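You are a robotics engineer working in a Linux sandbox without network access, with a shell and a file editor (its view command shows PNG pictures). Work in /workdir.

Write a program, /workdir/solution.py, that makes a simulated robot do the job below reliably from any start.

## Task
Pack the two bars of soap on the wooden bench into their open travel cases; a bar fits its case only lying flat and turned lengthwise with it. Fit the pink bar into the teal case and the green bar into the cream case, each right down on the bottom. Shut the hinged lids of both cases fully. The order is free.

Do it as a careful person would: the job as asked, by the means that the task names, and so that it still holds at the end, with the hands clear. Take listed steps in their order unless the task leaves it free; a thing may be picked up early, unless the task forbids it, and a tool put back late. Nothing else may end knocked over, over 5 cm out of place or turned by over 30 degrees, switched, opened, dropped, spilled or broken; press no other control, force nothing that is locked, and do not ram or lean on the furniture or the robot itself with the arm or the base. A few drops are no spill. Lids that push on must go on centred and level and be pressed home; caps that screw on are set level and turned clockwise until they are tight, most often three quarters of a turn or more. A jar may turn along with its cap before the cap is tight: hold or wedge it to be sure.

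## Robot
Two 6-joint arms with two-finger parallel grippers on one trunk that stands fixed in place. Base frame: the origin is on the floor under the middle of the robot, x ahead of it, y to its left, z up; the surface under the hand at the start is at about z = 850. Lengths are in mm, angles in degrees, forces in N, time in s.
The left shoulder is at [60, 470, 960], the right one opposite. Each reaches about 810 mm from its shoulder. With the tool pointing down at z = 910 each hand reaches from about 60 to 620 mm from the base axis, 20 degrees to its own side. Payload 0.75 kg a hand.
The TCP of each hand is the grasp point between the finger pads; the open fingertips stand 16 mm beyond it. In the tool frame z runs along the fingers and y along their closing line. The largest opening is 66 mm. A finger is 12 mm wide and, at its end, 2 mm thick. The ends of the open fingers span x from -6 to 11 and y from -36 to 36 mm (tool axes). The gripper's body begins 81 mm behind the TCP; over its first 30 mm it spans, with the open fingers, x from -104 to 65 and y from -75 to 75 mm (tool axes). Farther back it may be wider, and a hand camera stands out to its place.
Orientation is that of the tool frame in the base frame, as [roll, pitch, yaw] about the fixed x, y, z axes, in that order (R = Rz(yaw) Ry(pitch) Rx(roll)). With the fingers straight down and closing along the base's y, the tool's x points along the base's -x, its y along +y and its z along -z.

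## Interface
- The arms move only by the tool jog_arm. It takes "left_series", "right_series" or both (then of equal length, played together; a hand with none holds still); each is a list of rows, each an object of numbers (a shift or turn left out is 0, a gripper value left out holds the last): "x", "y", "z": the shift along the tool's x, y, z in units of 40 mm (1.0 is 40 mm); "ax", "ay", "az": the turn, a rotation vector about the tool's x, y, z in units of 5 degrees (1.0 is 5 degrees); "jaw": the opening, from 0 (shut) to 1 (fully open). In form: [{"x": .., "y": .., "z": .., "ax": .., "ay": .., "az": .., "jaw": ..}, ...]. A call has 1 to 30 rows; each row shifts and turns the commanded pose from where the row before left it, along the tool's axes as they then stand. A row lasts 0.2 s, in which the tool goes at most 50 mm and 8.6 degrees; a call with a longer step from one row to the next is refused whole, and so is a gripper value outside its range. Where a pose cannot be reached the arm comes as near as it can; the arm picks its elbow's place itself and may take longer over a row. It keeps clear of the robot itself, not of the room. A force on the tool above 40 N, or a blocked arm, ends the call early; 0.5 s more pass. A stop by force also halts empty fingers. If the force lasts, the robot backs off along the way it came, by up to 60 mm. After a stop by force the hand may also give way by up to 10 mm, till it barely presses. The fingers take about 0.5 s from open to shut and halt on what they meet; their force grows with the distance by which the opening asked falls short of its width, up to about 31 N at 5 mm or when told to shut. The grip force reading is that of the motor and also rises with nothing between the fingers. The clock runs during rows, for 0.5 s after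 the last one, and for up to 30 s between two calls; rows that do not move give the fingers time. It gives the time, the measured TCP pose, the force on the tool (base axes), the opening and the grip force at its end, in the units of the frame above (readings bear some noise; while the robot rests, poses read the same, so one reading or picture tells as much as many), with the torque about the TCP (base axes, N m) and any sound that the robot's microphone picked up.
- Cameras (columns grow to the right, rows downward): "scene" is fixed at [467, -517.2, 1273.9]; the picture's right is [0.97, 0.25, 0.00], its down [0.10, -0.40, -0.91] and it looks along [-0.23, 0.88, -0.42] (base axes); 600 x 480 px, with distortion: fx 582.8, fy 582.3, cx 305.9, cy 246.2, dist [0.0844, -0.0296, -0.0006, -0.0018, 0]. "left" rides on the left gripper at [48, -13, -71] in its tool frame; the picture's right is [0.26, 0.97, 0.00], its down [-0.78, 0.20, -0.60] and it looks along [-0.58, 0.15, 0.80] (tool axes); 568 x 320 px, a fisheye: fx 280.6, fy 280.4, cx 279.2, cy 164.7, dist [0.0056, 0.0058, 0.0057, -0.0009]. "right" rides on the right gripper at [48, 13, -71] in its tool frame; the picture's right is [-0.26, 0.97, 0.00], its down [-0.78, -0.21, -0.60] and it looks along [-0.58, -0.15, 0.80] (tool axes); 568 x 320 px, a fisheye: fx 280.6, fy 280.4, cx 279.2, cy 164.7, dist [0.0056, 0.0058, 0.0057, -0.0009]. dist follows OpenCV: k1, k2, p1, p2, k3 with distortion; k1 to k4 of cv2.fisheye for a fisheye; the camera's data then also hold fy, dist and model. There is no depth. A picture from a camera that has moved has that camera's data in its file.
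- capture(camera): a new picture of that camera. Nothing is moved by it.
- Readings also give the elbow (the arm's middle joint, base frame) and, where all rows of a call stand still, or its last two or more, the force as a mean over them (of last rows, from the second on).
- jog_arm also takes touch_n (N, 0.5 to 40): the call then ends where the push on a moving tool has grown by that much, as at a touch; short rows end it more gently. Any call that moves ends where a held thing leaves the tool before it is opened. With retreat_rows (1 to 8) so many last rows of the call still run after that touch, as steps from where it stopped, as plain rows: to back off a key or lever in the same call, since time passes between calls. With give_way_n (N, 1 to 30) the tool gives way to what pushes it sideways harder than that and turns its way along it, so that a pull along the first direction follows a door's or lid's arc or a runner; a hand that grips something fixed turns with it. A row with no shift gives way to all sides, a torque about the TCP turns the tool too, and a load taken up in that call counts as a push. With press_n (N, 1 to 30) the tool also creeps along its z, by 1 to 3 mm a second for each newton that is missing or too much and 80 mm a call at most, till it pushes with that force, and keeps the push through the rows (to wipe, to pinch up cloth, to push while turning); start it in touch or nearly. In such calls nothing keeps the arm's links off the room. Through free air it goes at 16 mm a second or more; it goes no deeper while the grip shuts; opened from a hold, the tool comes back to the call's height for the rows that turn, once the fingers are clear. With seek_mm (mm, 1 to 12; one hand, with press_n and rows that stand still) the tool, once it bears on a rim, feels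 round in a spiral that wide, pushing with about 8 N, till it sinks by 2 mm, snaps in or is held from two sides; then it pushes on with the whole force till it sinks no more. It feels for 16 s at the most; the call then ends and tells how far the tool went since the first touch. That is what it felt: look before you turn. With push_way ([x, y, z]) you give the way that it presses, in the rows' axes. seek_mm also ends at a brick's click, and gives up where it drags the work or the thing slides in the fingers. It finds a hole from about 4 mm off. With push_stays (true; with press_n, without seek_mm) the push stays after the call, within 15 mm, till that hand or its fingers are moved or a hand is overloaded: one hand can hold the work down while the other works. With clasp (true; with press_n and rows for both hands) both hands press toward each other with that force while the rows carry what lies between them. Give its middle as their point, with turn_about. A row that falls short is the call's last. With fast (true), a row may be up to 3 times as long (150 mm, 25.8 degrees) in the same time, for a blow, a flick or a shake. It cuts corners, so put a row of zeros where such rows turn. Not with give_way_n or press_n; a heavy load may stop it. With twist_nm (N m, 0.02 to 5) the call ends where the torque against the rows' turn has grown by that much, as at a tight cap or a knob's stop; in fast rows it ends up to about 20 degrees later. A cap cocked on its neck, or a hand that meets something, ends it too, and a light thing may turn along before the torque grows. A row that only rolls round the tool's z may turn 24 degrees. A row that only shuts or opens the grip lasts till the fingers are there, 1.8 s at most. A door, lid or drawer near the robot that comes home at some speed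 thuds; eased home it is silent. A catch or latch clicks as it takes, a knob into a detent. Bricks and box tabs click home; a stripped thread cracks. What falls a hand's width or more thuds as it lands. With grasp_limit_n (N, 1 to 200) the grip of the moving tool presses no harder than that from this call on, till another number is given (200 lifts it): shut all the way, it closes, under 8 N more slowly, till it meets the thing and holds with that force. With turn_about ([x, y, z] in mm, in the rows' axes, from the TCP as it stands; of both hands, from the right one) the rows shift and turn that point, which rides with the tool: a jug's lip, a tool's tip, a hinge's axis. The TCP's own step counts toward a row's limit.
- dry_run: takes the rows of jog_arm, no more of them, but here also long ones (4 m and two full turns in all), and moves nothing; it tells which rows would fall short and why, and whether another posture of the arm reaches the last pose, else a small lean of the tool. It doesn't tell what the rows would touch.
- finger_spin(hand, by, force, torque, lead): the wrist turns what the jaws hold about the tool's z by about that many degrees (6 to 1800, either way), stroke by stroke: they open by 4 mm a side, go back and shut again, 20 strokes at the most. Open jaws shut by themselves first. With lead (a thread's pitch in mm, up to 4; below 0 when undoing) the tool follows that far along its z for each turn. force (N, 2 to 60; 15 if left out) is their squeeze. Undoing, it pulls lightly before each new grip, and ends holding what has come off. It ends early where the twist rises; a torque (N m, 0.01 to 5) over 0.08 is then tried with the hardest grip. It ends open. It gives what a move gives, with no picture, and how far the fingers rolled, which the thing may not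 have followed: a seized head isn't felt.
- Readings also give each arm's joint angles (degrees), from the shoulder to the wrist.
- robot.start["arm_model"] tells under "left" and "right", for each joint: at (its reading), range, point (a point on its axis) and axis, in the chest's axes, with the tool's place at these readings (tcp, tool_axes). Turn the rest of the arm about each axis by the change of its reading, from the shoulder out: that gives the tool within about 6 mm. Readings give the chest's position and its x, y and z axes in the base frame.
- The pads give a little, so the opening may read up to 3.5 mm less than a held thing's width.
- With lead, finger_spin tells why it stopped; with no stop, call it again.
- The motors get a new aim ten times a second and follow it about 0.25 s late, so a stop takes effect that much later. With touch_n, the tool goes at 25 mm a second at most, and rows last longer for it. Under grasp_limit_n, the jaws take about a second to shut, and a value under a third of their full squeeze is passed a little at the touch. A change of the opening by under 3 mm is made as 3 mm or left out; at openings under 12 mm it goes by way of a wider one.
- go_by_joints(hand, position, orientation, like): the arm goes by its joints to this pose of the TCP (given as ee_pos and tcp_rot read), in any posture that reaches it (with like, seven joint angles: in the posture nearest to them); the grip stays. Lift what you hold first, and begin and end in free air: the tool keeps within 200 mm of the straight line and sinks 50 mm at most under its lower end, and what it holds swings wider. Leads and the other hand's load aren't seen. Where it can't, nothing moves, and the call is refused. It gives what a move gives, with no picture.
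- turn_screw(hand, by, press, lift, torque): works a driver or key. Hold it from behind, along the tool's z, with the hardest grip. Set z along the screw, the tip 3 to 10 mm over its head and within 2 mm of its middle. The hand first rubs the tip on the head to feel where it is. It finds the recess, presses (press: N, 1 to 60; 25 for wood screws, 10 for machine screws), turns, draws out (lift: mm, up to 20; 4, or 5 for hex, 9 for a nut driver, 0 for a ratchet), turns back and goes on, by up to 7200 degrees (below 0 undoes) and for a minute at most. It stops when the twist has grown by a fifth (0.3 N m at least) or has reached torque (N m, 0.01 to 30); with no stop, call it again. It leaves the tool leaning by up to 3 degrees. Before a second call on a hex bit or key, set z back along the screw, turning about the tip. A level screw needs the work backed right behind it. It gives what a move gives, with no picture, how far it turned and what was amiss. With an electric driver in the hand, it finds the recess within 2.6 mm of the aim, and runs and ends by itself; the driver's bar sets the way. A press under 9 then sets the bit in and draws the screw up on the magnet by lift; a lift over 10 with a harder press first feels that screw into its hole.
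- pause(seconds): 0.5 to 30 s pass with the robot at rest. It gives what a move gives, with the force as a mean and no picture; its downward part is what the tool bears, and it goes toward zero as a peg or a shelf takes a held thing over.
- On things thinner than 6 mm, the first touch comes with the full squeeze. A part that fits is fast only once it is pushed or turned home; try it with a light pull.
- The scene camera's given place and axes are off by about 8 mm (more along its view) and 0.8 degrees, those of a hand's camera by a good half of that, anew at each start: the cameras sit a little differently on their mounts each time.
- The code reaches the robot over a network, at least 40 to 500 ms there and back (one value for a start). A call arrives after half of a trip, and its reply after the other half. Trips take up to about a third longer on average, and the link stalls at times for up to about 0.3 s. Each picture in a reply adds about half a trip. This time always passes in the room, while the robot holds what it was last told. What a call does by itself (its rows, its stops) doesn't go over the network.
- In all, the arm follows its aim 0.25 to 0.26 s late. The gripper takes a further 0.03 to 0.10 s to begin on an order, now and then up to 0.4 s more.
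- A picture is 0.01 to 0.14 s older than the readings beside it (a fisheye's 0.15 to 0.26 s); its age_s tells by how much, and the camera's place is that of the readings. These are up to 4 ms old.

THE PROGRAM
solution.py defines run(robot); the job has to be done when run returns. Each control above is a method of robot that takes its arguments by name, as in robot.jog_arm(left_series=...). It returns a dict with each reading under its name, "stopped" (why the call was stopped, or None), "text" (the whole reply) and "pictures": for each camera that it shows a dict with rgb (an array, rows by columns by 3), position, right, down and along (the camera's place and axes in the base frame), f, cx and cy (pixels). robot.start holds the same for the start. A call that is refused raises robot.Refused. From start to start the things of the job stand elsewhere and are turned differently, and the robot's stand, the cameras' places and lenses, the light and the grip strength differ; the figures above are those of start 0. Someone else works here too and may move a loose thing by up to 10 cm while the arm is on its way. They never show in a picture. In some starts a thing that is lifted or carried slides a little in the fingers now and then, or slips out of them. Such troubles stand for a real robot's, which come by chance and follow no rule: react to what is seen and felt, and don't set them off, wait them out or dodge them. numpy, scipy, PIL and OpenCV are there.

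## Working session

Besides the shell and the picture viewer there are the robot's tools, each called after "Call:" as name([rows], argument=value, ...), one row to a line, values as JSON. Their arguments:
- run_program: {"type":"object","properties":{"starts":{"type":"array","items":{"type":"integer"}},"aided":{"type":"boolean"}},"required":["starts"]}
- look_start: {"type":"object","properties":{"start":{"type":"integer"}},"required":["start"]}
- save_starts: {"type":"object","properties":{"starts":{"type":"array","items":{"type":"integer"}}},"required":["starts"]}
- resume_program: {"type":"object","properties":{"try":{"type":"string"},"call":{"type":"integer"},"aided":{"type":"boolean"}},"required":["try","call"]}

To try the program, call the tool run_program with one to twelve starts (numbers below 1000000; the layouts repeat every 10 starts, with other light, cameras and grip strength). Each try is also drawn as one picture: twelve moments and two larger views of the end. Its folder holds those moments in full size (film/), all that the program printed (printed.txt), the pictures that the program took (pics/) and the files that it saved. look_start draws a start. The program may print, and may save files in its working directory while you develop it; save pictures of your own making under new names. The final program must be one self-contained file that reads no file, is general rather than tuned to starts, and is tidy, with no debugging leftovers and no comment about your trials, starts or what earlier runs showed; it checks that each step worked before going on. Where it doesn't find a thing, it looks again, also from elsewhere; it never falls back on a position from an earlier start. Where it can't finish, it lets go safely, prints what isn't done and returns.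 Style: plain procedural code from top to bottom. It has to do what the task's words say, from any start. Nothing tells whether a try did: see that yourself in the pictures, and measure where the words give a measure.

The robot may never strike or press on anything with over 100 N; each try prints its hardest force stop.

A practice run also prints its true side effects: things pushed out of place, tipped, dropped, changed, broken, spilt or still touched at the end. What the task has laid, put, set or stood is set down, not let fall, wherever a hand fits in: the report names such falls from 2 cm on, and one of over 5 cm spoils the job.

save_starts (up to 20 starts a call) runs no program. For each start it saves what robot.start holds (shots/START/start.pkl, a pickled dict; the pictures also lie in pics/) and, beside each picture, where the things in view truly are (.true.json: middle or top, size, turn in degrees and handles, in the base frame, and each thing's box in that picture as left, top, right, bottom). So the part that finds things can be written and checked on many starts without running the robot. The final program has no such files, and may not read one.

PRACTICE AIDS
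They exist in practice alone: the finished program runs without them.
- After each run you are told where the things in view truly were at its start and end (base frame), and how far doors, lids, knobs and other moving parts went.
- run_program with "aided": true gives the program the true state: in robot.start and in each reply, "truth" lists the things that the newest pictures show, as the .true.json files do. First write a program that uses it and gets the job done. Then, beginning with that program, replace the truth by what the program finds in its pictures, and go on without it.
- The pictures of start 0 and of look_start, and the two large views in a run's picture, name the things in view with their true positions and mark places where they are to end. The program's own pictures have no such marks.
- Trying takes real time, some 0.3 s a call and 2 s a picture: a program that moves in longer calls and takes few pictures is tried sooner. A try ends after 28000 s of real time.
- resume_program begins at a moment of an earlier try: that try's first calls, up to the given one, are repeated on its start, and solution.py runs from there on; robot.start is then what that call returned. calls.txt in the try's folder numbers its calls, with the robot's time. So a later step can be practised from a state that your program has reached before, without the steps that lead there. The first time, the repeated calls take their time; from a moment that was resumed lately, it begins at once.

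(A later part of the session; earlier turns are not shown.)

```bash
cd /workdir && cat src/p4_move.py
```

```text
# ---------------------------------------------------------------- keeping clear

CLUTTER = 36.0


def block(shape):
    """Points 10 mm apart or less that fill a shape's bounding box."""
    sides = [np.linspace(low, high, int((high - low) / 10) + 2) for low, high in zip(shape.min(0), shape.max(0))]
    return np.array(list(itertools.product(*sides)))


def body_of(world, thing):
    """Points all over a bar, or a case and its lid."""
    pose = own_pose(thing, world.state)
    lid = pose @ lid_frame(lid_angle(thing, world.state))
    return np.vstack([apply(lid if hinged else pose, block(part)) for part, hinged in parts_of(thing, None)])


def obstacles(world, ignored=None):
    return np.vstack([np.zeros(3)] + [body_of(world, thing) for thing in standing_things(world) if thing is not ignored])


def hand_boxes(gap, load=None):
    """Boxes (pose in the tool frame, half size) round the body, the camera, the fingers and a held bar."""
    spans = [((-125, -75, -200), (65, 75, -81)), ((25, -38, -110), (85, 38, -58))]
    levels = (17, 11, 4, -4, -14, -28, -48, -81)
    for side, (tip, top) in itertools.product((1, -1), zip(levels, levels[1:])):
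        back, front, thick = [np.interp(top, [-81, -48, -30, 17], sizes) for sizes in ([-35, -28, -18, -3], [30, 30, 19, 9], [42, 30, 21, 2])]
        spans.append(((back, side * gap / 2, top), (front, side * (gap / 2 + thick), tip)))
    boxes = [(frame(np.add(low, high) / 2), np.abs(np.subtract(high, low)) / 2) for low, high in spans]
    return boxes + ([] if load is None else [(load @ frame((0, 0, BAR_HALF[2])), BAR_HALF)])


def corners(pose, boxes):
    signs = np.array(list(itertools.product((1, -1), repeat=3)))
    return np.vstack([apply(pose @ middle, signs * half) for middle, half in boxes])


def clearance(pose, boxes, points):
    """The hand's distance from the points, and its body's from clutter and from the back of the bench."""
    gaps = [norm(np.maximum(np.abs(apply(inv(pose @ middle), points)) - half, 0), axis=1).min() for middle, half in boxes]
    body = corners(pose, boxes[:2])
    back = np.maximum(WORK_AREA[1, 0] + 25 - body[:, 0], body[:, 2] - BENCH - 200)
    return min(*gaps, body[:, 2].min() - BENCH - CLUTTER + 10, back.min())


def solve(world, arm, pose):
    """The joint readings at which the tool truly has this pose, or None if it is out of easy reach."""
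    error = world.state[arm.slots]
    swing = [np.degrees(np.arctan2(*(apply(p, (0, 0, -200)) - arm.shoulder)[1::-1])) for p in (arm.tool, pose)]
    seed = arm.at.copy()
    seed[0] += (swing[1] - swing[0]) * arm.axes[0, 2]
    seed[5] += (yaw_of(pose) - yaw_of(arm.tool) - swing[1] + swing[0]) * arm.axes[5, 2]
    if norm(apply(pose, (0, 0, -200)) - arm.shoulder) > 598:
        return None
    joints = inverse(arm, frame(-error[6:9]) @ pose, seed)
    if joints is None:
        return None
    joints = (joints - error[:6] + 180) % 360 - 180
    inside = np.all((joints > arm.limits[:, 0] + 6) & (joints < arm.limits[:, 1] - 6))
    return joints if inside and abs(joints[3]) < 80 and joints[4] > 15 else None


def line(world, arm, goal, detour=(0, 0, 0), pace=25):
    """Tool poses from here to the goal joints, straight or swung out by the detour, eased at both ends."""
    start, end = [tool_pose(arm, world.state, joints)[:3, 3] for joints in (arm.joints, goal)]
    length = max(norm(end - start) + 2 * norm(detour), 3.5 * np.abs(goal - arm.joints).max())
    poses = []
    for part in (1 - np.cos(np.linspace(0, np.pi, int(1.5 * length / pace) + 3)[1:])) / 2:
        pose = tool_pose(arm, world.state, arm.joints + part * (goal - arm.joints))
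        pose[:3, 3] = start + part * (end - start) + np.array(detour) * min(1, 6 * part, 6 - 6 * part)
        poses.append(pose)
    return poses


def joint_path(world, arm, poses):
    error, joints, path = world.state[arm.slots], arm.joints, []
    for pose in poses:
        joints = inverse(arm, frame(-error[6:9]) @ pose, joints + error[:6])
        if joints is None:
            return None
        joints = joints - error[:6]
        path.append(joints)
    return path


def route(world, arm, goal):
    """The joint path to a pose with the least detour that keeps clear of everything, or None."""
    joints = solve(world, arm, goal)
    if joints is None:
        return None
    here = tool_pose(arm, world.state)
    boxes = hand_boxes(arm.gap, arm.load and own_pose(arm.load, world.state))
    points = obstacles(world)
    floor = min(BENCH + CLUTTER + 5, *[corners(pose, boxes)[:, 2].min() - 4 for pose in (here, goal)])
    tightest = min(clearance(pose, boxes, points) for pose in (here, goal))
    sideways = unit(np.cross(goal[:3, 3] - here[:3, 3], [0, 0, 1]))
    inward = unit((arm.shoulder - (goal + here)[:3, 3] / 2) * [1, 1, 0])
    detours = sorted(itertools.product((0, 25, 60, 110), (0, 50, -50, 100, -100), (0, 40)), key=lambda d: 8 * d[0] + abs(d[1]) + d[2])
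    for margin in (20, 8):
        for up, aside, back in detours:
            poses = line(world, arm, joints, np.array([0, 0, up]) + aside * sideways + back * inward, pace=25 if arm.load else 35)
            ends = [min(norm((pose - end)[:3, 3]) for end in (here, goal)) for pose in poses]
            if all(corners(pose, boxes)[:, 2].min() > floor and clearance(pose, boxes, points) >= min(margin, 0.8 * tightest + 0.1 * near)
                   for pose, near in zip(poses, ends)):
                path = joint_path(world, arm, poses)
                if path:
                    return path
    return None


# ---------------------------------------------------------------- moving

def lag_scale(arm, joints):
    """The shoulder's lag grows with the arm's stretch."""
    stretch = norm((apply(forward(arm, joints)[0], (0, 0, -120)) - arm.shoulder)[:2])
    return np.array([1, stretch / 420, 1, 1, 1, 1])


def anchor_aim(world, arm):
    """Jogs are steps from the commanded pose, so that is set afresh wherever it is not known."""
    here = forward(arm, arm.joints)[0]
    arm.aim = raised(here, 10)
    angles = Rotation.from_matrix(here[:3, :3]).as_euler("xyz", degrees=True)
    try:
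        read(arm, world.robot.go_by_joints(hand=arm.hand, position=arm.aim[:3, 3].tolist(), orientation=angles.tolist()))
    except world.robot.Refused:
        arm.aim = here


def jog(world, arm, rows):
    """Runs rows and then lets the arm come to rest; tells whether they all ran.
    A bar that has left the fingers is lost."""
    rows = rows + [{}]
    for first in range(0, len(rows), 30):
        try:
            reply = world.robot.jog_arm(**{arm.hand + "_series": rows[first:first + 30]})
        except world.robot.Refused:
            arm.aim = None
            return False
        read(arm, reply)
        arm.heard += str(reply.get("heard", ""))
        if arm.load and (arm.gap < 42 or "left the tool" in str(reply["stopped"])):
            let_go(world, arm)
        if reply["stopped"]:
            arm.aim = None
            return False
    return True


def let_go(world, arm):
    bar, arm.load = arm.load, None
    lose(bar, np.r_[tool_pose(arm, world.state)[:2, 3], BENCH])


def drive(world, arm, path, learn=True):
    """Follows a joint path, each joint aimed past its friction; in free air the friction is learnt."""
    if arm.aim is None:
        anchor_aim(world, arm)
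    rows, start, last = [], arm.joints, arm.joints
    for joints in path:
        moved = np.abs(joints - last) > 0.04
        arm.rising = np.where(moved, joints > last, arm.rising)
        last = np.where(moved, joints, last)
        aim = forward(arm, joints - arm.lag[arm.rising, range(6)] * lag_scale(arm, joints))[0]
        whole = inv(arm.aim) @ aim
        count = int(max(norm(whole[:3, 3]) / 48, norm(turn_of(whole)) / 8.3)) + 1
        marks = [frame(whole[:3, 3] * k / count, turn_of(whole) * k / count) for k in range(count + 1)]
        for before, after in zip(marks, marks[1:]):
            step = inv(before) @ after
            rows.append(dict(zip(("x", "y", "z", "ax", "ay", "az"), np.r_[step[:3, 3] / 40, turn_of(step) / 5].tolist())))
        arm.aim = aim
    ran = jog(world, arm, rows)
    swing = min(0.2 + np.abs(arm.joints - start).max() / 30, 2)
    loosen(world, arm.slots[:6], np.sqrt(swing) * np.array([0.04, 0.04, 0.04, 0.12, 0.12, 0.12]))
    if ran and learn:
        arm.lag[arm.rising, range(6)] += 0.5 * (arm.joints - path[-1]) / lag_scale(arm, path[-1])
        arm.lag = np.clip(arm.lag, JOINT_LAG - 0.8, JOINT_LAG + 0.8)
    return ran


def miss(world, arm, goal):
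    """How far the fingertips are from where the goal pose has them."""
    return apply(tool_pose(arm, world.state), FINGERTIP) - apply(goal, FINGERTIP)


def step(world, arm, goal, pace=20, learn=True):
    """Goes straight toward a pose, once; tells whether nothing stopped it."""
    joints = solve(world, arm, goal)
    path = joints is not None and joint_path(world, arm, line(world, arm, joints, pace=pace))
    return bool(path) and drive(world, arm, path, learn)


def move(world, arm, goal, pace=20, within=4.0):
    """Goes straight to a pose and corrects; tells whether the tool got there."""
    for _ in range(4):
        if norm(miss(world, arm, goal)) < within or not step(world, arm, goal, pace):
            break
    return norm(miss(world, arm, goal)) < within + 2


def travel(world, arm, goal):
    """Goes to a pose by a clear way; tells whether the tool got there."""
    path = route(world, arm, goal)
    arm.parked = arm.parked and path is None
    return path is not None and drive(world, arm, path) and move(world, arm, goal, within=5)


def descend(world, arm, goal, height):
    """Goes down to so far above a pose, provided that the tool is over it."""
    here = tool_pose(arm, world.state)
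    if norm((goal - here)[:2, 3]) > 10 or norm(turn_of(goal @ inv(here))) > 10:
        return False
    return move(world, arm, raised(goal, height), pace=8, within=4 if height > 4 else 2.5)


def withdraw(world, arm, height):
    """Takes the fingertips up to this height over the bench, and inward if the arm is too short."""
    here = tool_pose(arm, world.state)
    rise = BENCH + height - apply(here, FINGERTIP)[2]
    inward = unit((arm.shoulder - here[:3, 3]) * [1, 1, 0])
    goals = [frame(back * inward) @ raised(here, rise) for back in (0, 10, 20, 35, 50)]
    goals = [goal for goal in goals if solve(world, arm, goal) is not None]
    return rise < 3 or bool(goals) and step(world, arm, goals[0], pace=12)


def set_gap(world, arm, gap):
    if gap != arm.asked_gap:
        arm.asked_gap = gap
        jog(world, arm, [{"jaw": gap / FULL_GAP}, {}])


def facing(arm, point, tilt, swing):
    """The tool's orientation with the camera toward the shoulder, swung about the vertical and tilted outward."""
    heading = np.degrees(np.arctan2(*(np.asarray(point) - arm.shoulder)[1::-1]))
    return frame(turn=(0, 0, heading)) @ frame(turn=(0, -tilt, 0)) @ frame(turn=(0, 0, swing)) @ DOWN


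def placed(orientation, tool_point, point):
    """The pose with this orientation that brings a point of the tool frame to a point of the room."""
    pose = orientation.copy()
    pose[:3, 3] = point - orientation[:3, :3] @ tool_point
    return pose


def park(world, arm):
    spot = np.array([290.0, 450.0 * arm.side, BENCH + 230])
    arm.parked = arm.parked or travel(world, arm, placed(facing(arm, spot, 0, 0), FINGERTIP, spot))
    return arm.parked


def use(world, arm):
    """Gets the other arm out of the way."""
    return all(park(world, other) for other in world.arms if other is not arm)


def look_at(world, arm, point, distance, swing=0, orientation=None):
    """Brings a point between the open fingers in the picture and observes; returns what was seen."""
    eye = arm.mount[:3, 3]
    orientations = [] if orientation is None else [orientation]
    orientations += [facing(arm, point, tilt, turn) for turn in (swing, 0) for tilt in (0, 10, 20, 30, 40)]
    boxes, points = hand_boxes(arm.gap), obstacles(world)
    for orientation, farther in itertools.product(orientations, (0, 25, 50)):
        pose = placed(orientation, eye + (distance + farther) * unit([0, 0, 24] - eye), point)
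        clear = corners(pose, boxes)[:, 2].min() > BENCH + CLUTTER + 5 and clearance(pose, boxes, points) > 15
        if clear and travel(world, arm, pose):
            return observe(world, arm)
    return []


def inspect(world, arm, thing, orientation=None, swing=0):
    """Looks closely at a thing, from other sides too if need be; if no look shows it, it is lost."""
    for view in ((190, swing, orientation), (220, swing + 45), (220, swing - 45)):
        if thing.anchor is None:
            return False
        middle = (0, 15 * (lid_angle(thing, world.state) > 60), 25) if thing.is_case else BAR_MIDDLE
        middle = apply(own_pose(thing, world.state), middle)
        if thing in look_at(world, arm, middle, *view):
            return True
    lose(thing, middle)
    return False


def nearest_arm(world, point):
    return min(world.arms, key=lambda arm: norm(arm.shoulder - point) + 120 * arm.parked)


def locate(world, things):
    """Looks for those of the things that are lost: where they last were, and then all over the bench."""
    views = []
    for thing in things:
        if thing.last_place is not None:
            arm = nearest_arm(world, thing.last_place)
            views += [([thing], arm, thing.last_place, *view) for view in ((270, 0), (340, 45), (340, -45))]
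    for (x, swing), arm, y in itertools.product(((370, 0), (300, 35), (450, -35)), world.arms[::-1], (330, 150, 0)):
        views.append((things, arm, np.array([x, y * arm.side, BENCH]), 380, swing))
    for wanted, arm, point, distance, swing in views:
        if any(map(is_lost, wanted)) and use(world, arm):
            look_at(world, arm, point, distance, swing)
    return not any(map(is_lost, things))
```

```bash
cd /workdir && cat src/p5_task.py
```

```text
# ---------------------------------------------------------------- moving a bar

CARRY_HEIGHT = 45.0
GRIP_DEPTH = 14.0
PITCHES = range(0, 40, 5)


def strain(world, arm, poses, boxes, points):
    """How awkward these poses are for an arm; infinite if it cannot take them or is not clear."""
    cost = 0.0
    for pose in poses:
        joints = solve(world, arm, pose)
        room = -1 if joints is None else clearance(pose, boxes, points)
        if room < 3:
            return np.inf
        stretch = norm(apply(pose, (0, 0, -200)) - arm.shoulder)
        cost = max(cost, max(stretch - 580, 0) + max(15 - room, 0) + 0.1 * max(abs(joints[5]) - 60, 0))
    return cost


def cheapest(options):
    return min((option for option in options if np.isfinite(option.cost)), key=lambda option: option.cost, default=None)


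def with_tips_at(pose, height):
    """The same pose with the lowest corner of the fingers at this height."""
    return raised(pose, height - apply(pose, np.vstack(finger_parts(2 * BAR_HALF[1])))[:, 2].min())


def grip_pose(pitch):
    """The tool's pose in the frame of a bar that it holds across its width."""
    return with_tips_at(DOWN @ frame(turn=(0, -pitch, 0)) @ frame(-FINGERTIP), 2 * BAR_HALF[2] - GRIP_DEPTH)


def best_grip(world, arm, bar, lying, pitch):
    """The best way to hold a bar that lies at this pose, by its middle if there is room, or None."""
    boxes, points = hand_boxes(FULL_GAP), obstacles(world, bar)
    for shifts in ((0,), (-20, 20)):
        grips = [frame((shift, 0, 0), (0, 0, turn)) @ grip_pose(pitch) for shift in shifts for turn in (0, 180)]
        costs = [strain(world, arm, [lying @ grip, raised(lying @ grip, CARRY_HEIGHT)], boxes, points) for grip in grips]
        if np.isfinite(min(costs)):
            return SimpleNamespace(cost=min(costs) + 2 * max(shifts), grip=grips[np.argmin(costs)])
    return None


def drop_pose(world, case, held, way):
    """The tool's pose with the held bar in the mouth of a case. The fingers stay just over the rim:
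    between the bar and the walls they would wedge and lift the case."""
    pose = own_pose(case, world.state) @ frame(BAR_MIDDLE) @ way @ inv(held @ frame(BAR_MIDDLE))
    return with_tips_at(pose, BENCH + CASE_RIM + 2.5)


def over(pose, held, height=CARRY_HEIGHT):
    """The same pose with the held bar so high over the bench."""
    return raised(pose, BENCH + height - apply(pose @ held, BAR_SHAPE)[:, 2].min())


def best_drop(world, arm, case, held):
    """The best way to bring a held bar into a case, level or with one end a little ahead, or None."""
    boxes, points = hand_boxes(2 * BAR_HALF[1]), obstacles(world, case)
    options = []
    for turn, slope in itertools.product((0, 180), (0, 5, -5, 10, -10)):
        way = frame(turn=(0, 0, turn)) @ frame(turn=(0, slope, 0))
        pose = drop_pose(world, case, held, way)
        cost = strain(world, arm, [pose, over(pose, held)], boxes, points) + 4 * abs(slope)
        options.append(SimpleNamespace(cost=cost, way=way, pose=pose))
    return cheapest(options)


def plans_for(world, case):
    """The arms and pitches of the grip with which a bar can be put into this case."""
    drops = [(arm, pitch, best_drop(world, arm, case, inv(grip_pose(pitch)))) for arm in world.arms for pitch in PITCHES]
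    return [SimpleNamespace(cost=drop.cost + 0.6 * pitch, arm=arm, pitch=pitch, drop=drop) for arm, pitch, drop in drops if drop]


def best_plan(world, bar, lying, plans):
    """The best of these plans for a bar that lies at this pose, with its grip, or None."""
    grips = [(plan, best_grip(world, plan.arm, bar, lying, plan.pitch)) for plan in plans]
    return cheapest(SimpleNamespace(**{**vars(plan), "cost": plan.cost + grip.cost, "grip": grip.grip})
                    for plan, grip in grips if grip)


def pick(world, arm, bar, grip):
    """Takes a bar up to carrying height; tells whether it is seen in the hand there."""
    anchor = bar.anchor
    if anchor is None or not inspect(world, arm, bar, own_pose(bar, world.state) @ grip):
        return False
    if bar.anchor is not anchor or not travel(world, arm, raised(own_pose(bar, world.state) @ grip, CARRY_HEIGHT)):
        return False
    for height in (28, 12, 0):
        if bar not in observe(world, arm) or not descend(world, arm, own_pose(bar, world.state) @ grip, height):
            return False
    grasp = tool_pose(arm, world.state)
    held = inv(grasp) @ own_pose(bar, world.state)
    held[1, 3] = 0
    set_thing(world, bar, held, [2, 1, 2, 2, 3, 3, 0], holder=arm)
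    arm.load, bar.handled = bar, True
    set_gap(world, arm, 0)
    if arm.load and arm.gap > 2 * BAR_HALF[1] + 2:
        let_go(world, arm)
    if arm.load:
        step(world, arm, over(grasp, held), pace=12)
    return bool(arm.load) and bar in observe(world, arm)


def release(world, arm):
    """Opens the fingers over the rim; if the walls stop them, they let off and try again higher up."""
    let_go(world, arm)
    for _ in range(3):
        set_gap(world, arm, 58)
        if arm.gap > 56.5:
            break
        set_gap(world, arm, arm.gap - 3)
        step(world, arm, raised(tool_pose(arm, world.state), 5), pace=6)


def place(world, arm, bar, approach):
    """Carries the held bar to its case, looking from so far ahead of it, and sets it in.
    It keeps the bar if it loses sight of either of them."""
    case, seen = bar.case, []
    for ahead in approach:
        held = arm.load and own_pose(bar, world.state)
        drop = arm.load and not is_lost(case) and best_drop(world, arm, case, held)
        if not drop:
            return
        arrived = travel(world, arm, frame(-ahead * own_pose(case, world.state)[:3, 1]) @ over(drop.pose, held))
        seen = observe(world, arm) if arrived else []
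        if arrived and case not in seen:
            return
    for underside in (CASE_RIM + 8, CASE_RIM - 3, 0, 0):
        if not arm.load or case not in seen or bar not in seen:
            return
        pose = drop_pose(world, case, own_pose(bar, world.state), drop.way)
        height = (over(pose, own_pose(bar, world.state), underside) - pose)[2, 3]
        if height <= 0 and norm(miss(world, arm, pose)) < 2.5:
            break
        if not descend(world, arm, pose, max(height, 0)):
            return
        seen = observe(world, arm)
    if arm.load and not is_lost(case):
        release(world, arm)
        loosen(world, case.slots, [2, 2, 0, 0, 0, 2, 2])
        set_thing(world, bar, own_pose(case, world.state) @ frame((0, 0, CASE_FLOOR)), [4, 3, 4, 4, 4, 4, 0])


def bare_spots(world, point):
    """Poses for a bar on bare wood and well clear of the other things, the nearest to a point first."""
    bare = cv2.blur(world.bare, (41, 41), borderType=cv2.BORDER_CONSTANT)[::10, ::10] > 0.9
    things = obstacles(world)[:, :2]
    places = [place for place in MAP_GRID[::10, ::10][bare][:, :2] if norm(things - place, axis=1).min() > 65]
    places.sort(key=lambda place: norm(place - point[:2]))
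    return [frame((*place, BENCH), (0, 0, yaw)) for place in places for yaw in (0, 45, 90, 135)]


def lay_down(world, arm, pitch):
    """Lays the held bar on bare wood, if possible where an arm that reaches its case can take it."""
    bar = arm.load
    plans = [] if is_lost(bar.case) else plans_for(world, bar.case)
    for useful, spot in itertools.product((True, False), bare_spots(world, tool_pose(arm, world.state)[:3, 3])):
        grip = arm.load and best_grip(world, arm, bar, spot, pitch)
        if grip and (not useful or best_plan(world, bar, spot, plans)):
            held = own_pose(bar, world.state)
            if any(travel(world, arm, over(spot @ frame(turn=(0, 0, turn)) @ inv(held), held)) for turn in (0, 180)):
                break
    for height in (10, 0):
        observe(world, arm)
        if arm.load:
            step(world, arm, over(tool_pose(arm, world.state), own_pose(bar, world.state), height), pace=8)
    if arm.load:
        let_go(world, arm)
        set_gap(world, arm, FULL_GAP)


def transfer(world, bar):
    """One try at getting a bar into its case or, if no one arm can do that, nearer to it.
    Tells whether the bar could be gripped as it lay."""
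    case, lying = bar.case, own_pose(bar, world.state)
    relays = [SimpleNamespace(cost=0.6 * pitch, arm=arm, pitch=pitch, drop=None) for arm in world.arms for pitch in PITCHES]
    level = abs(lying[2, 1]) < np.sin(np.radians(10))
    plan = level and (best_plan(world, bar, lying, plans_for(world, case)) or best_plan(world, bar, lying, relays))
    if not plan or not use(world, plan.arm):
        return False
    arm, anchor = plan.arm, case.anchor
    if plan.drop:
        inspect(world, arm, case, plan.drop.pose)
    if case.anchor is anchor and pick(world, arm, bar, plan.grip) and plan.drop:
        case.handled = True
        for approach in ((75, 35, 0), (60, 0), (90, 45, 0)):
            if arm.load:
                place(world, arm, bar, approach)
            if arm.load:
                step(world, arm, over(tool_pose(arm, world.state), own_pose(bar, world.state)), pace=12)
    if arm.load:
        lay_down(world, arm, plan.pitch)
    withdraw(world, arm, 55)
    set_gap(world, arm, FULL_GAP)
    withdraw(world, arm, 105)
    return True


def look_over(world, bar):
    """Finds out from two sides how a bar has come to lie."""
    for swing in (25, -25):
        if locate(world, [bar.case, bar]):
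            arm = nearest_arm(world, place_of(world, bar))
            if use(world, arm):
                inspect(world, arm, bar, swing=swing)


def is_seated(world, bar):
    """Tells whether a bar lies flat and lengthwise on the bottom of its case."""
    if bar.anchor is None or bar.case.anchor is None:
        return bar.done
    pose = inv(own_pose(bar.case, world.state) @ frame((0, 0, CASE_FLOOR))) @ own_pose(bar, world.state)
    return np.all(np.abs(pose[:3, 3]) < (9, 8, 7)) and np.all(np.abs(np.diag(pose)) > np.cos(np.radians(10)))


# ---------------------------------------------------------------- pushing with the shut fingers

def finger_front(orientation, way, height):
    """How far the shut fingers stand out along a level way at this height over their tips."""
    corners = apply(orientation, np.array(finger_parts(0)[:2]) - FINGERTIP)
    tips, roots = corners[:, :4].reshape(-1, 3), corners[:, 4:].reshape(-1, 3)
    part = np.maximum((height - tips[:, 2]) / (roots[:, 2] - tips[:, 2]), 0)
    return np.max((tips + part[:, None] * (roots - tips)) @ way)


def best_stroke(world, thing, way, stroke):
    """The arm and the orientation that suit a push on a thing along a level way best, or None.
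    For an orientation, stroke gives the tool's poses: over the start, at the start, and onward."""
    boxes, points, body = hand_boxes(0), obstacles(world, thing), body_of(world, thing)
    options = []
    for arm, tilt, swing in itertools.product(world.arms, range(0, 60, 10), (0, 45, -45, 90, -90)):
        orientation = facing(arm, place_of(world, thing), tilt, swing)
        poses = stroke(orientation)
        overhang = -np.degrees(np.arcsin(orientation[:3, 2] @ way))
        cost = 0.3 * tilt + 0.5 * max(overhang, 0) + 0.05 * abs(swing) + 8 * arm.parked
        cost += max(20 - clearance(poses[1], boxes[:2], body), 0) + strain(world, arm, poses[:2] + poses[3::4], boxes, points)
        options.append(SimpleNamespace(cost=cost, arm=arm, orientation=orientation, stroke=stroke))
    return cheapest(options)


def begin_stroke(world, thing, plan):
    """Brings the shut fingers to the start of a stroke; tells whether the thing is still where it was."""
    arm, anchor = plan.arm, thing.anchor
    if not inspect(world, arm, thing, plan.orientation) or thing.anchor is not anchor:
        return False
    set_gap(world, arm, 0)
    if not travel(world, arm, plan.stroke(plan.orientation)[0]):
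        return False
    observe(world, arm)
    return thing.anchor is anchor and move(world, arm, plan.stroke(plan.orientation)[1], pace=12, within=3)


def run_stroke(world, plan):
    path = joint_path(world, plan.arm, plan.stroke(plan.orientation)[2:])
    return bool(path) and drive(world, plan.arm, path, learn=False)


def end_stroke(world, plan, shift):
    """Draws the fingers back along themselves and by this shift, and opens them."""
    step(world, plan.arm, frame(shift - 40 * plan.orientation[:3, 2]) @ tool_pose(plan.arm, world.state))
    set_gap(world, plan.arm, FULL_GAP)


def bar_stroke(world, bar, way, orientation):
    """Tool poses that bring the shut fingers down beside a bar and push it just under its top."""
    shape = apply(own_pose(bar, world.state), BAR_SHAPE)
    touch = shape.mean(0)
    touch += way * (np.min((shape - touch) @ way) - finger_front(orientation, way, 10))
    touch[2] = shape[:, 2].max() - 8
    tips = [touch + way * along for along in range(-8, 42, 4)]
    return [placed(orientation, FINGERTIP, tip) for tip in [tips[0] - 35 * orientation[:3, 2]] + tips]


def nudge(world, bar):
    """Pushes a bar that cannot be gripped: down from what it leans on, off its edge, or else lengthwise."""
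    along, _, up = own_pose(bar, world.state)[:3, :3].T
    ways = [up, -up] if abs(up[2]) < 0.3 else [up * np.sign(up[2])] if abs(up[2]) < 0.99 else [along, -along]
    ways = [unit(way * [1, 1, 0]) for way in ways]
    plan = cheapest(filter(None, (best_stroke(world, bar, way, partial(bar_stroke, world, bar, way)) for way in ways)))
    if plan and use(world, plan.arm):
        if begin_stroke(world, bar, plan):
            run_stroke(world, plan)
            bar.handled = True
            lose(bar, np.r_[tool_pose(plan.arm, world.state)[:2, 3], BENCH])
        end_stroke(world, plan, np.zeros(3))


def lid_stroke(world, case, end, orientation):
    """Tool poses that bring the shut fingers down behind the lid and then turn it to the end angle.
    While the lid leans back they rise faster than its tab, for a level push would jam it."""
    pose, start, tips = own_pose(case, world.state), lid_angle(case, world.state), []
    for angle in np.linspace(start, end, 14):
        tip, tab = apply(lid_frame(angle), [(0, -55, LID_THICKNESS), (0, -73, 4.7)])
        tip[2] -= np.interp(angle, [90, LID_OPEN], [0, 20])
        tip[1] = max(tip[1] + 4 * np.sin(np.radians(angle)), tab[1] + finger_front(orientation, -pose[:3, 1], tab[2] - tip[2]))
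        tips.append(tip)
    ready = apply(pose, tips[0] + apply(frame(turn=(-min(start, 90), 0, 0)), (0, 0, 7)))
    above = ready - orientation[:3, 2] * (50 if start > 100 else 30)
    return [placed(orientation, FINGERTIP, tip) for tip in [above, ready, *apply(pose, tips)]]


def shut(world, bar):
    """One stroke on the lid over a seated bar: an open lid is first stood up, and then pressed shut."""
    case = bar.case
    end, back = 80 * (lid_angle(case, world.state) > 100), own_pose(case, world.state)[:3, 1]
    plan = best_stroke(world, case, -back, partial(lid_stroke, world, case, end))
    if not plan or not use(world, plan.arm):
        return
    arm = plan.arm
    if begin_stroke(world, case, plan) and is_seated(world, bar):
        bar.anchor, bar.done, arm.heard = None, True, ""
        home = plan.stroke(plan.orientation)[-1]
        pressed = run_stroke(world, plan) and end == 0
        for depth in (3, 7, 12):
            if pressed and "click" not in arm.heard:
                step(world, arm, raised(home, -depth), pace=6, learn=False)
        world.state[case.slots[6]] = end
        loosen(world, case.slots, [3, 3, 0, 0, 0, 3, 8])
    end_stroke(world, plan, back * (10 if end else 0))
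    if end == 0 and all(inspect(world, arm, case, swing=swing) for swing in (30, -30)):
        case.done = bar.done and lid_angle(case, world.state) < 2.5


# ---------------------------------------------------------------- the job

def run(robot):
    world = make_world(robot)
    for arm in world.arms:
        calibrate_camera(world, make_view(arm, robot.start["pictures"][arm.hand]))
    locate(world, list(world.things.values()))
    pairs = [(world.things[bar], world.things[case]) for bar, case in PAIRS]
    for bar, case in 2 * pairs:
        for _ in range(8):
            if case.done or not locate(world, [case, bar]):
                break
            if is_seated(world, bar):
                shut(world, bar)
                continue
            if not transfer(world, bar):
                nudge(world, bar)
            look_over(world, bar)
    for arm in world.arms:
        park(world, arm)
    for bar, case in pairs:
        if not is_seated(world, bar):
            print(f"Not done: the {bar.name} is not in the {case.name}.")
        if not case.done:
            print(f"Not done: the {case.name} is not shut.")
```

```bash
cd /workdir && cat src/dbg.py; cat dev.py; cat v1.py; cat mo.py; cat ed.py; ls runs; ls runs/014* | head -30
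```

```text
# ======== development wrapper
import pickle as _pk, time as _tm, traceback as _tb
_LOG=[]; _W=[None]; _DEPTH=[0]; _N=[0,0]; _OBS=[]
np.set_printoptions(suppress=True,linewidth=220,precision=1)
def _p(*a): print(' '*_DEPTH[0]+' '.join(str(x) for x in a))
def _s(v):
    if callable(v): return 'f'
    if isinstance(v,SimpleNamespace): return getattr(v,'name',None) or getattr(v,'hand',None) or ('' if hasattr(v,'robot') else str({k:_s(x) for k,x in vars(v).items()}))
    if isinstance(v,np.ndarray): return str(v[:3,3])+'y%.0f'%yaw_of(v) if v.shape==(4,4) else str(v)
    if isinstance(v,(list,tuple)): return '['+','.join(_s(x) for x in v)+']' if len(v)<7 else '[..]'
    return '%.1f'%v if isinstance(v,float) else str(v)
def _wrap(name,quiet=False):
    if name not in globals(): return
    f=globals()[name]
    def g(*a,**k):
        if not quiet: _p(name,*[_s(x) for x in a[1:]],*['%s=%s'%(n,_s(x)) for n,x in k.items()]); _DEPTH[0]+=1
        r=f(*a,**k)
        if not quiet: _DEPTH[0]-=1; _p('=',name,_s(r))
        elif name in('step','travel'): _p(name,_s(a[2]),'->',r,'miss',miss(a[0],a[1],a[2]),'F',np.array(_LOG[-1][2].get(a[1].hand+'_force',[0])),'#%d'%_N[0])
        else: _p(name,*[_s(x) for x in a[1:]],'->',_s(r),'gap',a[1].gap if hasattr(a[1],'gap') else '')
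        return r
    globals()[name]=g
for _n in 'transfer pick place shut locate lay_down release nudge look_over begin_stroke'.split(): _wrap(_n)
for _n in 'step travel set_gap anchor_aim'.split(): _wrap(_n,True)
_is_seated=is_seated
_track,_search,_observe,_make_world,_run,_make_view=track,search,observe,make_world,run,make_view
_V=[None]
def make_view(arm,picture): _V[0]=_make_view(arm,picture); return _V[0]
def track(world,view,thing):
    r=_track(world,view,thing)
    if r.in_view>.1: _OBS.append('%s %.2f/%.2f/%.1f%s'%(thing.name[:5],r.in_view,r.support,r.surprise,'' if convincing(thing,r) else '!'))
    return r
def search(world,view,thing):
    r=_search(world,view,thing); _OBS.append('FOUND %s %s %s'%(thing.name[:5],_s(own_pose(thing,world.state)),np.degrees(np.arcsin(own_pose(thing,world.state)[2,1::-1]))) if r else 'no '+thing.name[:5]); return r
def is_seated(world,bar):
    r=_is_seated(world,bar)
    if bar.anchor is not None and bar.case.anchor is not None and bar.handled:
        q=inv(own_pose(bar.case,world.state))@own_pose(bar,world.state); _p('SEATED',r,q[:3,3],np.degrees(np.arcsin([q[2,1],q[2,0],q[1,0]])))
    return r
def _snap(w):
    r=w.robot; w.robot=None; b=_pk.dumps(w); w.robot=r; return b
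_SNAPS=[]
def observe(world,arm):
    _SNAPS.append((_N[0]+1,arm.hand,_snap(world)))
    _OBS.clear(); r=_observe(world,arm)
    held=''
    if arm.load: h=own_pose(arm.load,world.state); held='held %s %s gap %.1f'%(apply(h,(0,0,13))-FINGERTIP,np.degrees([np.arcsin(h[2,1]),np.arcsin(h[2,0]),np.arcsin(h[1,0])]),arm.gap)
    lids=' '.join('lid%.1f'%lid_angle(t,world.state) for t in r if t.is_case)
    tr=''; T=_LOG[-1][2].get('truth')
    if T:
        T=T['things'] if isinstance(T,dict) else T
        if arm.load and arm.load.case.anchor is not None:
            b=apply(tool_pose(arm,world.state)@own_pose(arm.load,world.state),(0,0,13)); C=own_pose(arm.load.case,world.state)
            near=lambda n,p:min([t for t in T if t['name']==n and 'centre' in t],key=lambda t:norm(np.array(t['centre'])-p),default=None)
            tb,tc=near('soap bar',b),near('soap case',C[:3,3])
            if tb and tc:
                CT=frame((*tc['centre'][:2],850),(0,0,tc['yaw']))
                if norm(apply(inv(C),b))<60: tr='REL est %s true %s dyaw %d'%(apply(inv(C),b),apply(inv(CT),tb['centre']),(tb['yaw']-tc['yaw']+90)%180-90)
        elif any(t.handled and not t.is_case and t.holder is None for t in r):
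            for t in r:
                if t.handled and not t.is_case and t.holder is None:
                    P=own_pose(t,world.state); b=apply(P,BAR_MIDDLE); tb=min([x for x in T if x['name']=='soap bar' and 'centre' in x],key=lambda x:norm(np.array(x['centre'])-b),default={})
                    tr+='BAR %s y%.0f %s true %s y%s '%(b,yaw_of(P),np.degrees(np.arcsin(P[2,1::-1])),tb.get('centre'),tb.get('yaw'))
        else: tr='TRUE '+' '.join('%s y%d'%(t['centre'],t['yaw']) if t['name']=='soap case' else 'lid%s'%t.get('now') for t in T if t['name'].startswith('soap case') and 'centre' in t)
    _p('obs%d #%d'%(_N[1],_N[0]),' | '.join(_OBS),held,lids,tr)
    v=_V[0]; im=cv2.resize(v.picture['rgb'],None,fx=1.5,fy=1.5,interpolation=cv2.INTER_CUBIC)
    for t in world.things.values():
        if t.anchor is not None and t.holder in(None,arm):
            for _,px,_ in outlines(v,t,world.state):
                for q in px[::2]: cv2.circle(im,tuple(np.int32(np.clip((q+.5)*1.5,-99,9999)).tolist()),1,(0,0,255) if t in r else (255,0,0),-1)
    cv2.imwrite('o%03d.jpg'%_N[1],im[...,::-1]); _N[1]+=1
    return r
def make_world(robot): _W[0]=_make_world(robot); return _W[0]
class _Robot:
    def __init__(s,r): s._r=r; s.start=r.start; s.Refused=r.Refused
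    def __getattr__(s,n):
        def f(**k):
            try: r=getattr(s._r,n)(**k)
            except s.Refused as e: _p('REFUSED',n,e); _LOG.append((n,k,{'refused':str(e)})); raise
            _N[0]+=1; _LOG.append((n,k,r))
            if r.get('stopped'): _p('STOPPED #%d'%_N[0],r['stopped'])
            for key in r:
                if 'sound' in key or 'heard' in key: _p('SOUND #%d'%_N[0],r[key])
            return r
        return f
def run(robot):
    _LOG.clear(); _SNAPS.clear(); _N[:]=[0,0]; _DEPTH[0]=0; _LOG.append(('start',{},robot.start))
    import sys,io
    out=sys.stdout; sys.stdout=open('trace.txt','w'); t=_tm.process_time()
    try: _run(_Robot(robot))
    except Exception: _p('CRASH',_tb.format_exc())
    w=_W[0]
    for th in w.things.values():
        if th.anchor is not None: _p('END',th.name,_s(own_pose(th,w.state)),'%.1f'%lid_angle(th,w.state))
    for a in w.arms: _p('END',a.hand,w.state[a.slots])
    _p('cpu %.0f calls %d clock %s'%(_tm.process_time()-t,_N[0],[l[2].get('clock') for l in _LOG if 'clock' in l[2]][-1]))
    sys.stdout.close(); sys.stdout=out
    for l in open('trace.txt'):
        if any(k in l for k in('CRASH','Error','Not done','Done','STOPPED','cpu')): print(l.strip())
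    _pk.dump(_LOG,open('log.pkl','wb')); _pk.dump(_SNAPS,open('snaps.pkl','wb'))
_FAULT='@FAULT@'
_place=place; _HIT={}
def place(world,arm,bar,approach):
    key=(id(world),bar.name)
    if _FAULT and key not in _HIT and arm.load:
        _HIT[key]=1
        rng=np.random.default_rng(int(world.robot.start['pictures']['left']['rgb'].sum())+len(bar.name))
        case=bar.case; held=own_pose(bar,world.state); drop=best_drop(world,arm,case,held); C=own_pose(case,world.state)
        if _FAULT=='move':
            a=rng.uniform(0,6.28); case.anchor=frame(rng.uniform(30,95)*np.array([np.cos(a),np.sin(a),0]))@case.anchor@frame(turn=(0,0,rng.uniform(-15,15)))
            _p('FAULT move',_s(C),'->',_s(own_pose(case,world.state)))
        if _FAULT in('drop','side') and drop:
            for _ in range(40):
                d=np.array([rng.uniform(-8,8),-rng.uniform(5,55),0]) if rng.random()<.65 else np.array([rng.choice([-1,1])*rng.uniform(8,70),-rng.uniform(0,20),0])
                turn=(0,0,rng.normal(0,10))
                if _FAULT=='side': d=np.array([rng.uniform(-60,60),-rng.uniform(100,130),0]); turn=(rng.choice([-1,1])*rng.uniform(38,45),0,rng.uniform(-90,90))
                goal=over(C@frame(d,turn)@inv(C)@drop.pose,held,55 if _FAULT=='side' else 45)
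                if solve(world,arm,goal) is not None and clearance(goal,hand_boxes(60),obstacles(world))>3 and travel(world,arm,goal): break
            _p('FAULT drop',d,turn); observe(world,arm)
            jog(world,arm,[{'jaw':62/66},{}]); jog(world,arm,[{'z':-.6},{'jaw':0},{}]); arm.aim=None
    return _place(world,arm,bar,approach)
import sys,types,pickle,json,glob,os,time,copy
import numpy as np,cv2
from mont import montage
np.set_printoptions(suppress=True,linewidth=200,precision=2)
def source(): return ''.join(open(f).read() for f in sorted(glob.glob('/workdir/src/p*.py')))
S=types.ModuleType('S'); exec(compile(source(),'core','exec'),S.__dict__)
def world_of(start):
    return S.make_world(types.SimpleNamespace(start=start))
def true_things(things):
    seen={(t['name'],tuple(t['centre'])):t for t in things if 'centre' in t}.values()
    bars=sorted([t for t in seen if t['name']=='soap bar'],key=lambda t:t['centre'][1])
    cases=sorted([t for t in seen if t['name']=='soap case'],key=lambda t:t['centre'][1])
    return dict(zip(('green bar','pink bar','cream case','teal case'),bars+cases))
def layout(s):
    th=[]
    for k in range(s%10,60,10):
        for c in('scene','left','right'): th+=json.load(open(f'/workdir/shots/{k}/pics/000_{c}.true.json'))['things']
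    return {n:S.frame((*t['centre'][:2],850),(0,0,t['yaw'])) for n,t in true_things(th).items()}
def draw(w,view,things=None,state=None,scale=2,edges=False,gamma=1):
    state=w.state if state is None else state
    im=cv2.resize((255*(view.picture['rgb']/255.)**gamma).astype(np.uint8),None,fx=scale,fy=scale,interpolation=cv2.INTER_CUBIC)
    for t in things or [w.fingers]+[t for t in w.things.values() if t.anchor is not None and t.holder in(None,view.arm)]:
        if edges:
            e=S.match_edges(view,t,state,S.hidden_from(w,view,t),3)
            for p,n,o in zip(e.pixels,e.normals,e.offsets):
                c=(255,0,0) if not abs(o)<1.2 else (0,0,255)
                q=p+n*(o if np.isfinite(o) else 0); cv2.circle(im,tuple(np.int32((q+.5)*scale).tolist()),1,c,-1)
        else:
            for _,px,_ in S.outlines(view,t,state):
                for p in px: cv2.circle(im,tuple(np.int32((p+.5)*scale).tolist()),1,(255,0,0),-1)
    return im
class Done(BaseException): pass
class Replay:
    "plays a log back call by call"
    class Refused(Exception): pass
    def __init__(s,path,upto=10**9):
        s.log=pickle.load(open(path,'rb')); s.start=s.log[0][2]; s.i=0; s.upto=upto
    def __getattr__(s,n):
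        def f(**k):
            s.i+=1
            if s.i>=len(s.log) or s.i>s.upto or s.log[s.i][0]!=n: raise Done()
            return s.log[s.i][2]
        return f
def replay(run,upto=10**9):
    box=[]; mk=S.make_world
    S.make_world=lambda r:(box.append(mk(r)),box[0])[1]
    try: S.run(Replay(f'/workdir/runs/{run}/log.pkl',upto))
    except Done: pass
    except Exception as e: print('exc',repr(e))
    S.make_world=mk
    return box[0]
def true_world(s,L=None):
    w=world_of(pickle.load(open(f'/workdir/shots/{s}/start.pkl','rb')))
    for n,T in (L or layout(s)).items(): S.set_thing(w,w.things[n],T,np.zeros(7),125.3*w.things[n].is_case)
    return w
_cache={}
def snap(run,i):
    "world before observation i of a run, and its view"
    if run not in _cache: _cache[run]=[pickle.load(open(f'/workdir/runs/{run}/{n}.pkl','rb')) for n in('log','snaps')]
    log,snaps=_cache[run]; call,hand,b=snaps[i]; w=pickle.loads(b)
    arm=[a for a in w.arms if a.hand==hand][0]
    return w,S.make_view(arm,log[call][2]['pictures'][hand])
def nsnaps(run): snap(run,0); return len(_cache[run][1])
from dev import *
ims=[];names=[]
for a in sys.argv[2:]:
    run,i=a.split(':'); w,v=snap(run,int(i)); t=w.things[sys.argv[1]]
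    r=S.fit(w,v,t); st=r.state if r.support else w.state
    im=draw(w,v,[t],st,scale=3,edges=True)
    px=np.vstack([s[1] for s in S.outlines(v,t,st)]); c=np.clip(np.median(px,0)*3,[330,300],[568*3-330,320*3-300]).astype(int)
    ims.append(im[c[1]-300:c[1]+300,c[0]-330:c[0]+330]); names.append(a+' %.2f'%r.support)
montage(ims,'pics/m.png',2,names,1)
import sys,cv2,glob
from mont import montage
d=sys.argv[1]; ids=[int(a) for a in sys.argv[2].split(',')]; cols=int(sys.argv[3]) if len(sys.argv)>3 else 2; sc=float(sys.argv[4]) if len(sys.argv)>4 else 1
montage([cv2.imread(f'runs/{d}/o{i:03d}.jpg')[...,::-1] for i in ids],'pics/m.png',cols,ids,sc)
def sub(f,a,b,n=1):
    f='/workdir/src/'+f; s=open(f).read(); assert s.count(a)==n or (n==0 and a in s),(f,a,s.count(a)); open(f,'w').write(s.replace(a,b))
def between(f,a,b,new):
    f='/workdir/src/'+f; s=open(f).read(); i=s.index(a); j=s.index(b,i) if b else len(s); open(f,'w').write(s[:i]+new+s[j:])
P1,P2,P3,P4,P5,DBG='p1_base.py','p2_vision.py','p3_find.py','p4_move.py','p5_task.py','dbg.py'
002_start0
003_start0
004_start2
004_start6
007_start2
008_start2
009_start2
010_start0
010_start1
010_start2
011_start0
011_start1
011_start2
012_start11
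012_start3
012_start4
012_start5
012_start6
012_start7
012_start8
012_start9
013_start12
013_start13
013_start14
013_start15
013_start16
013_start17
013_start18
013_start19
013_start20
013_start21
013_start22
013_start23
014_start15
014_start25
014_start26
014_start27
014_start28
014_start29
replay
runs/014_start15:
calls.txt
film
film.png
log.pkl
o000.jpg
o001.jpg
o002.jpg
o003.jpg
o004.jpg
o005.jpg
o006.jpg
o007.jpg
o008.jpg
o009.jpg
o010.jpg
o011.jpg
o012.jpg
o013.jpg
o014.jpg
o015.jpg
o016.jpg
o017.jpg
o018.jpg
o019.jpg
o020.jpg
o021.jpg
o022.jpg
o023.jpg
o024.jpg
```

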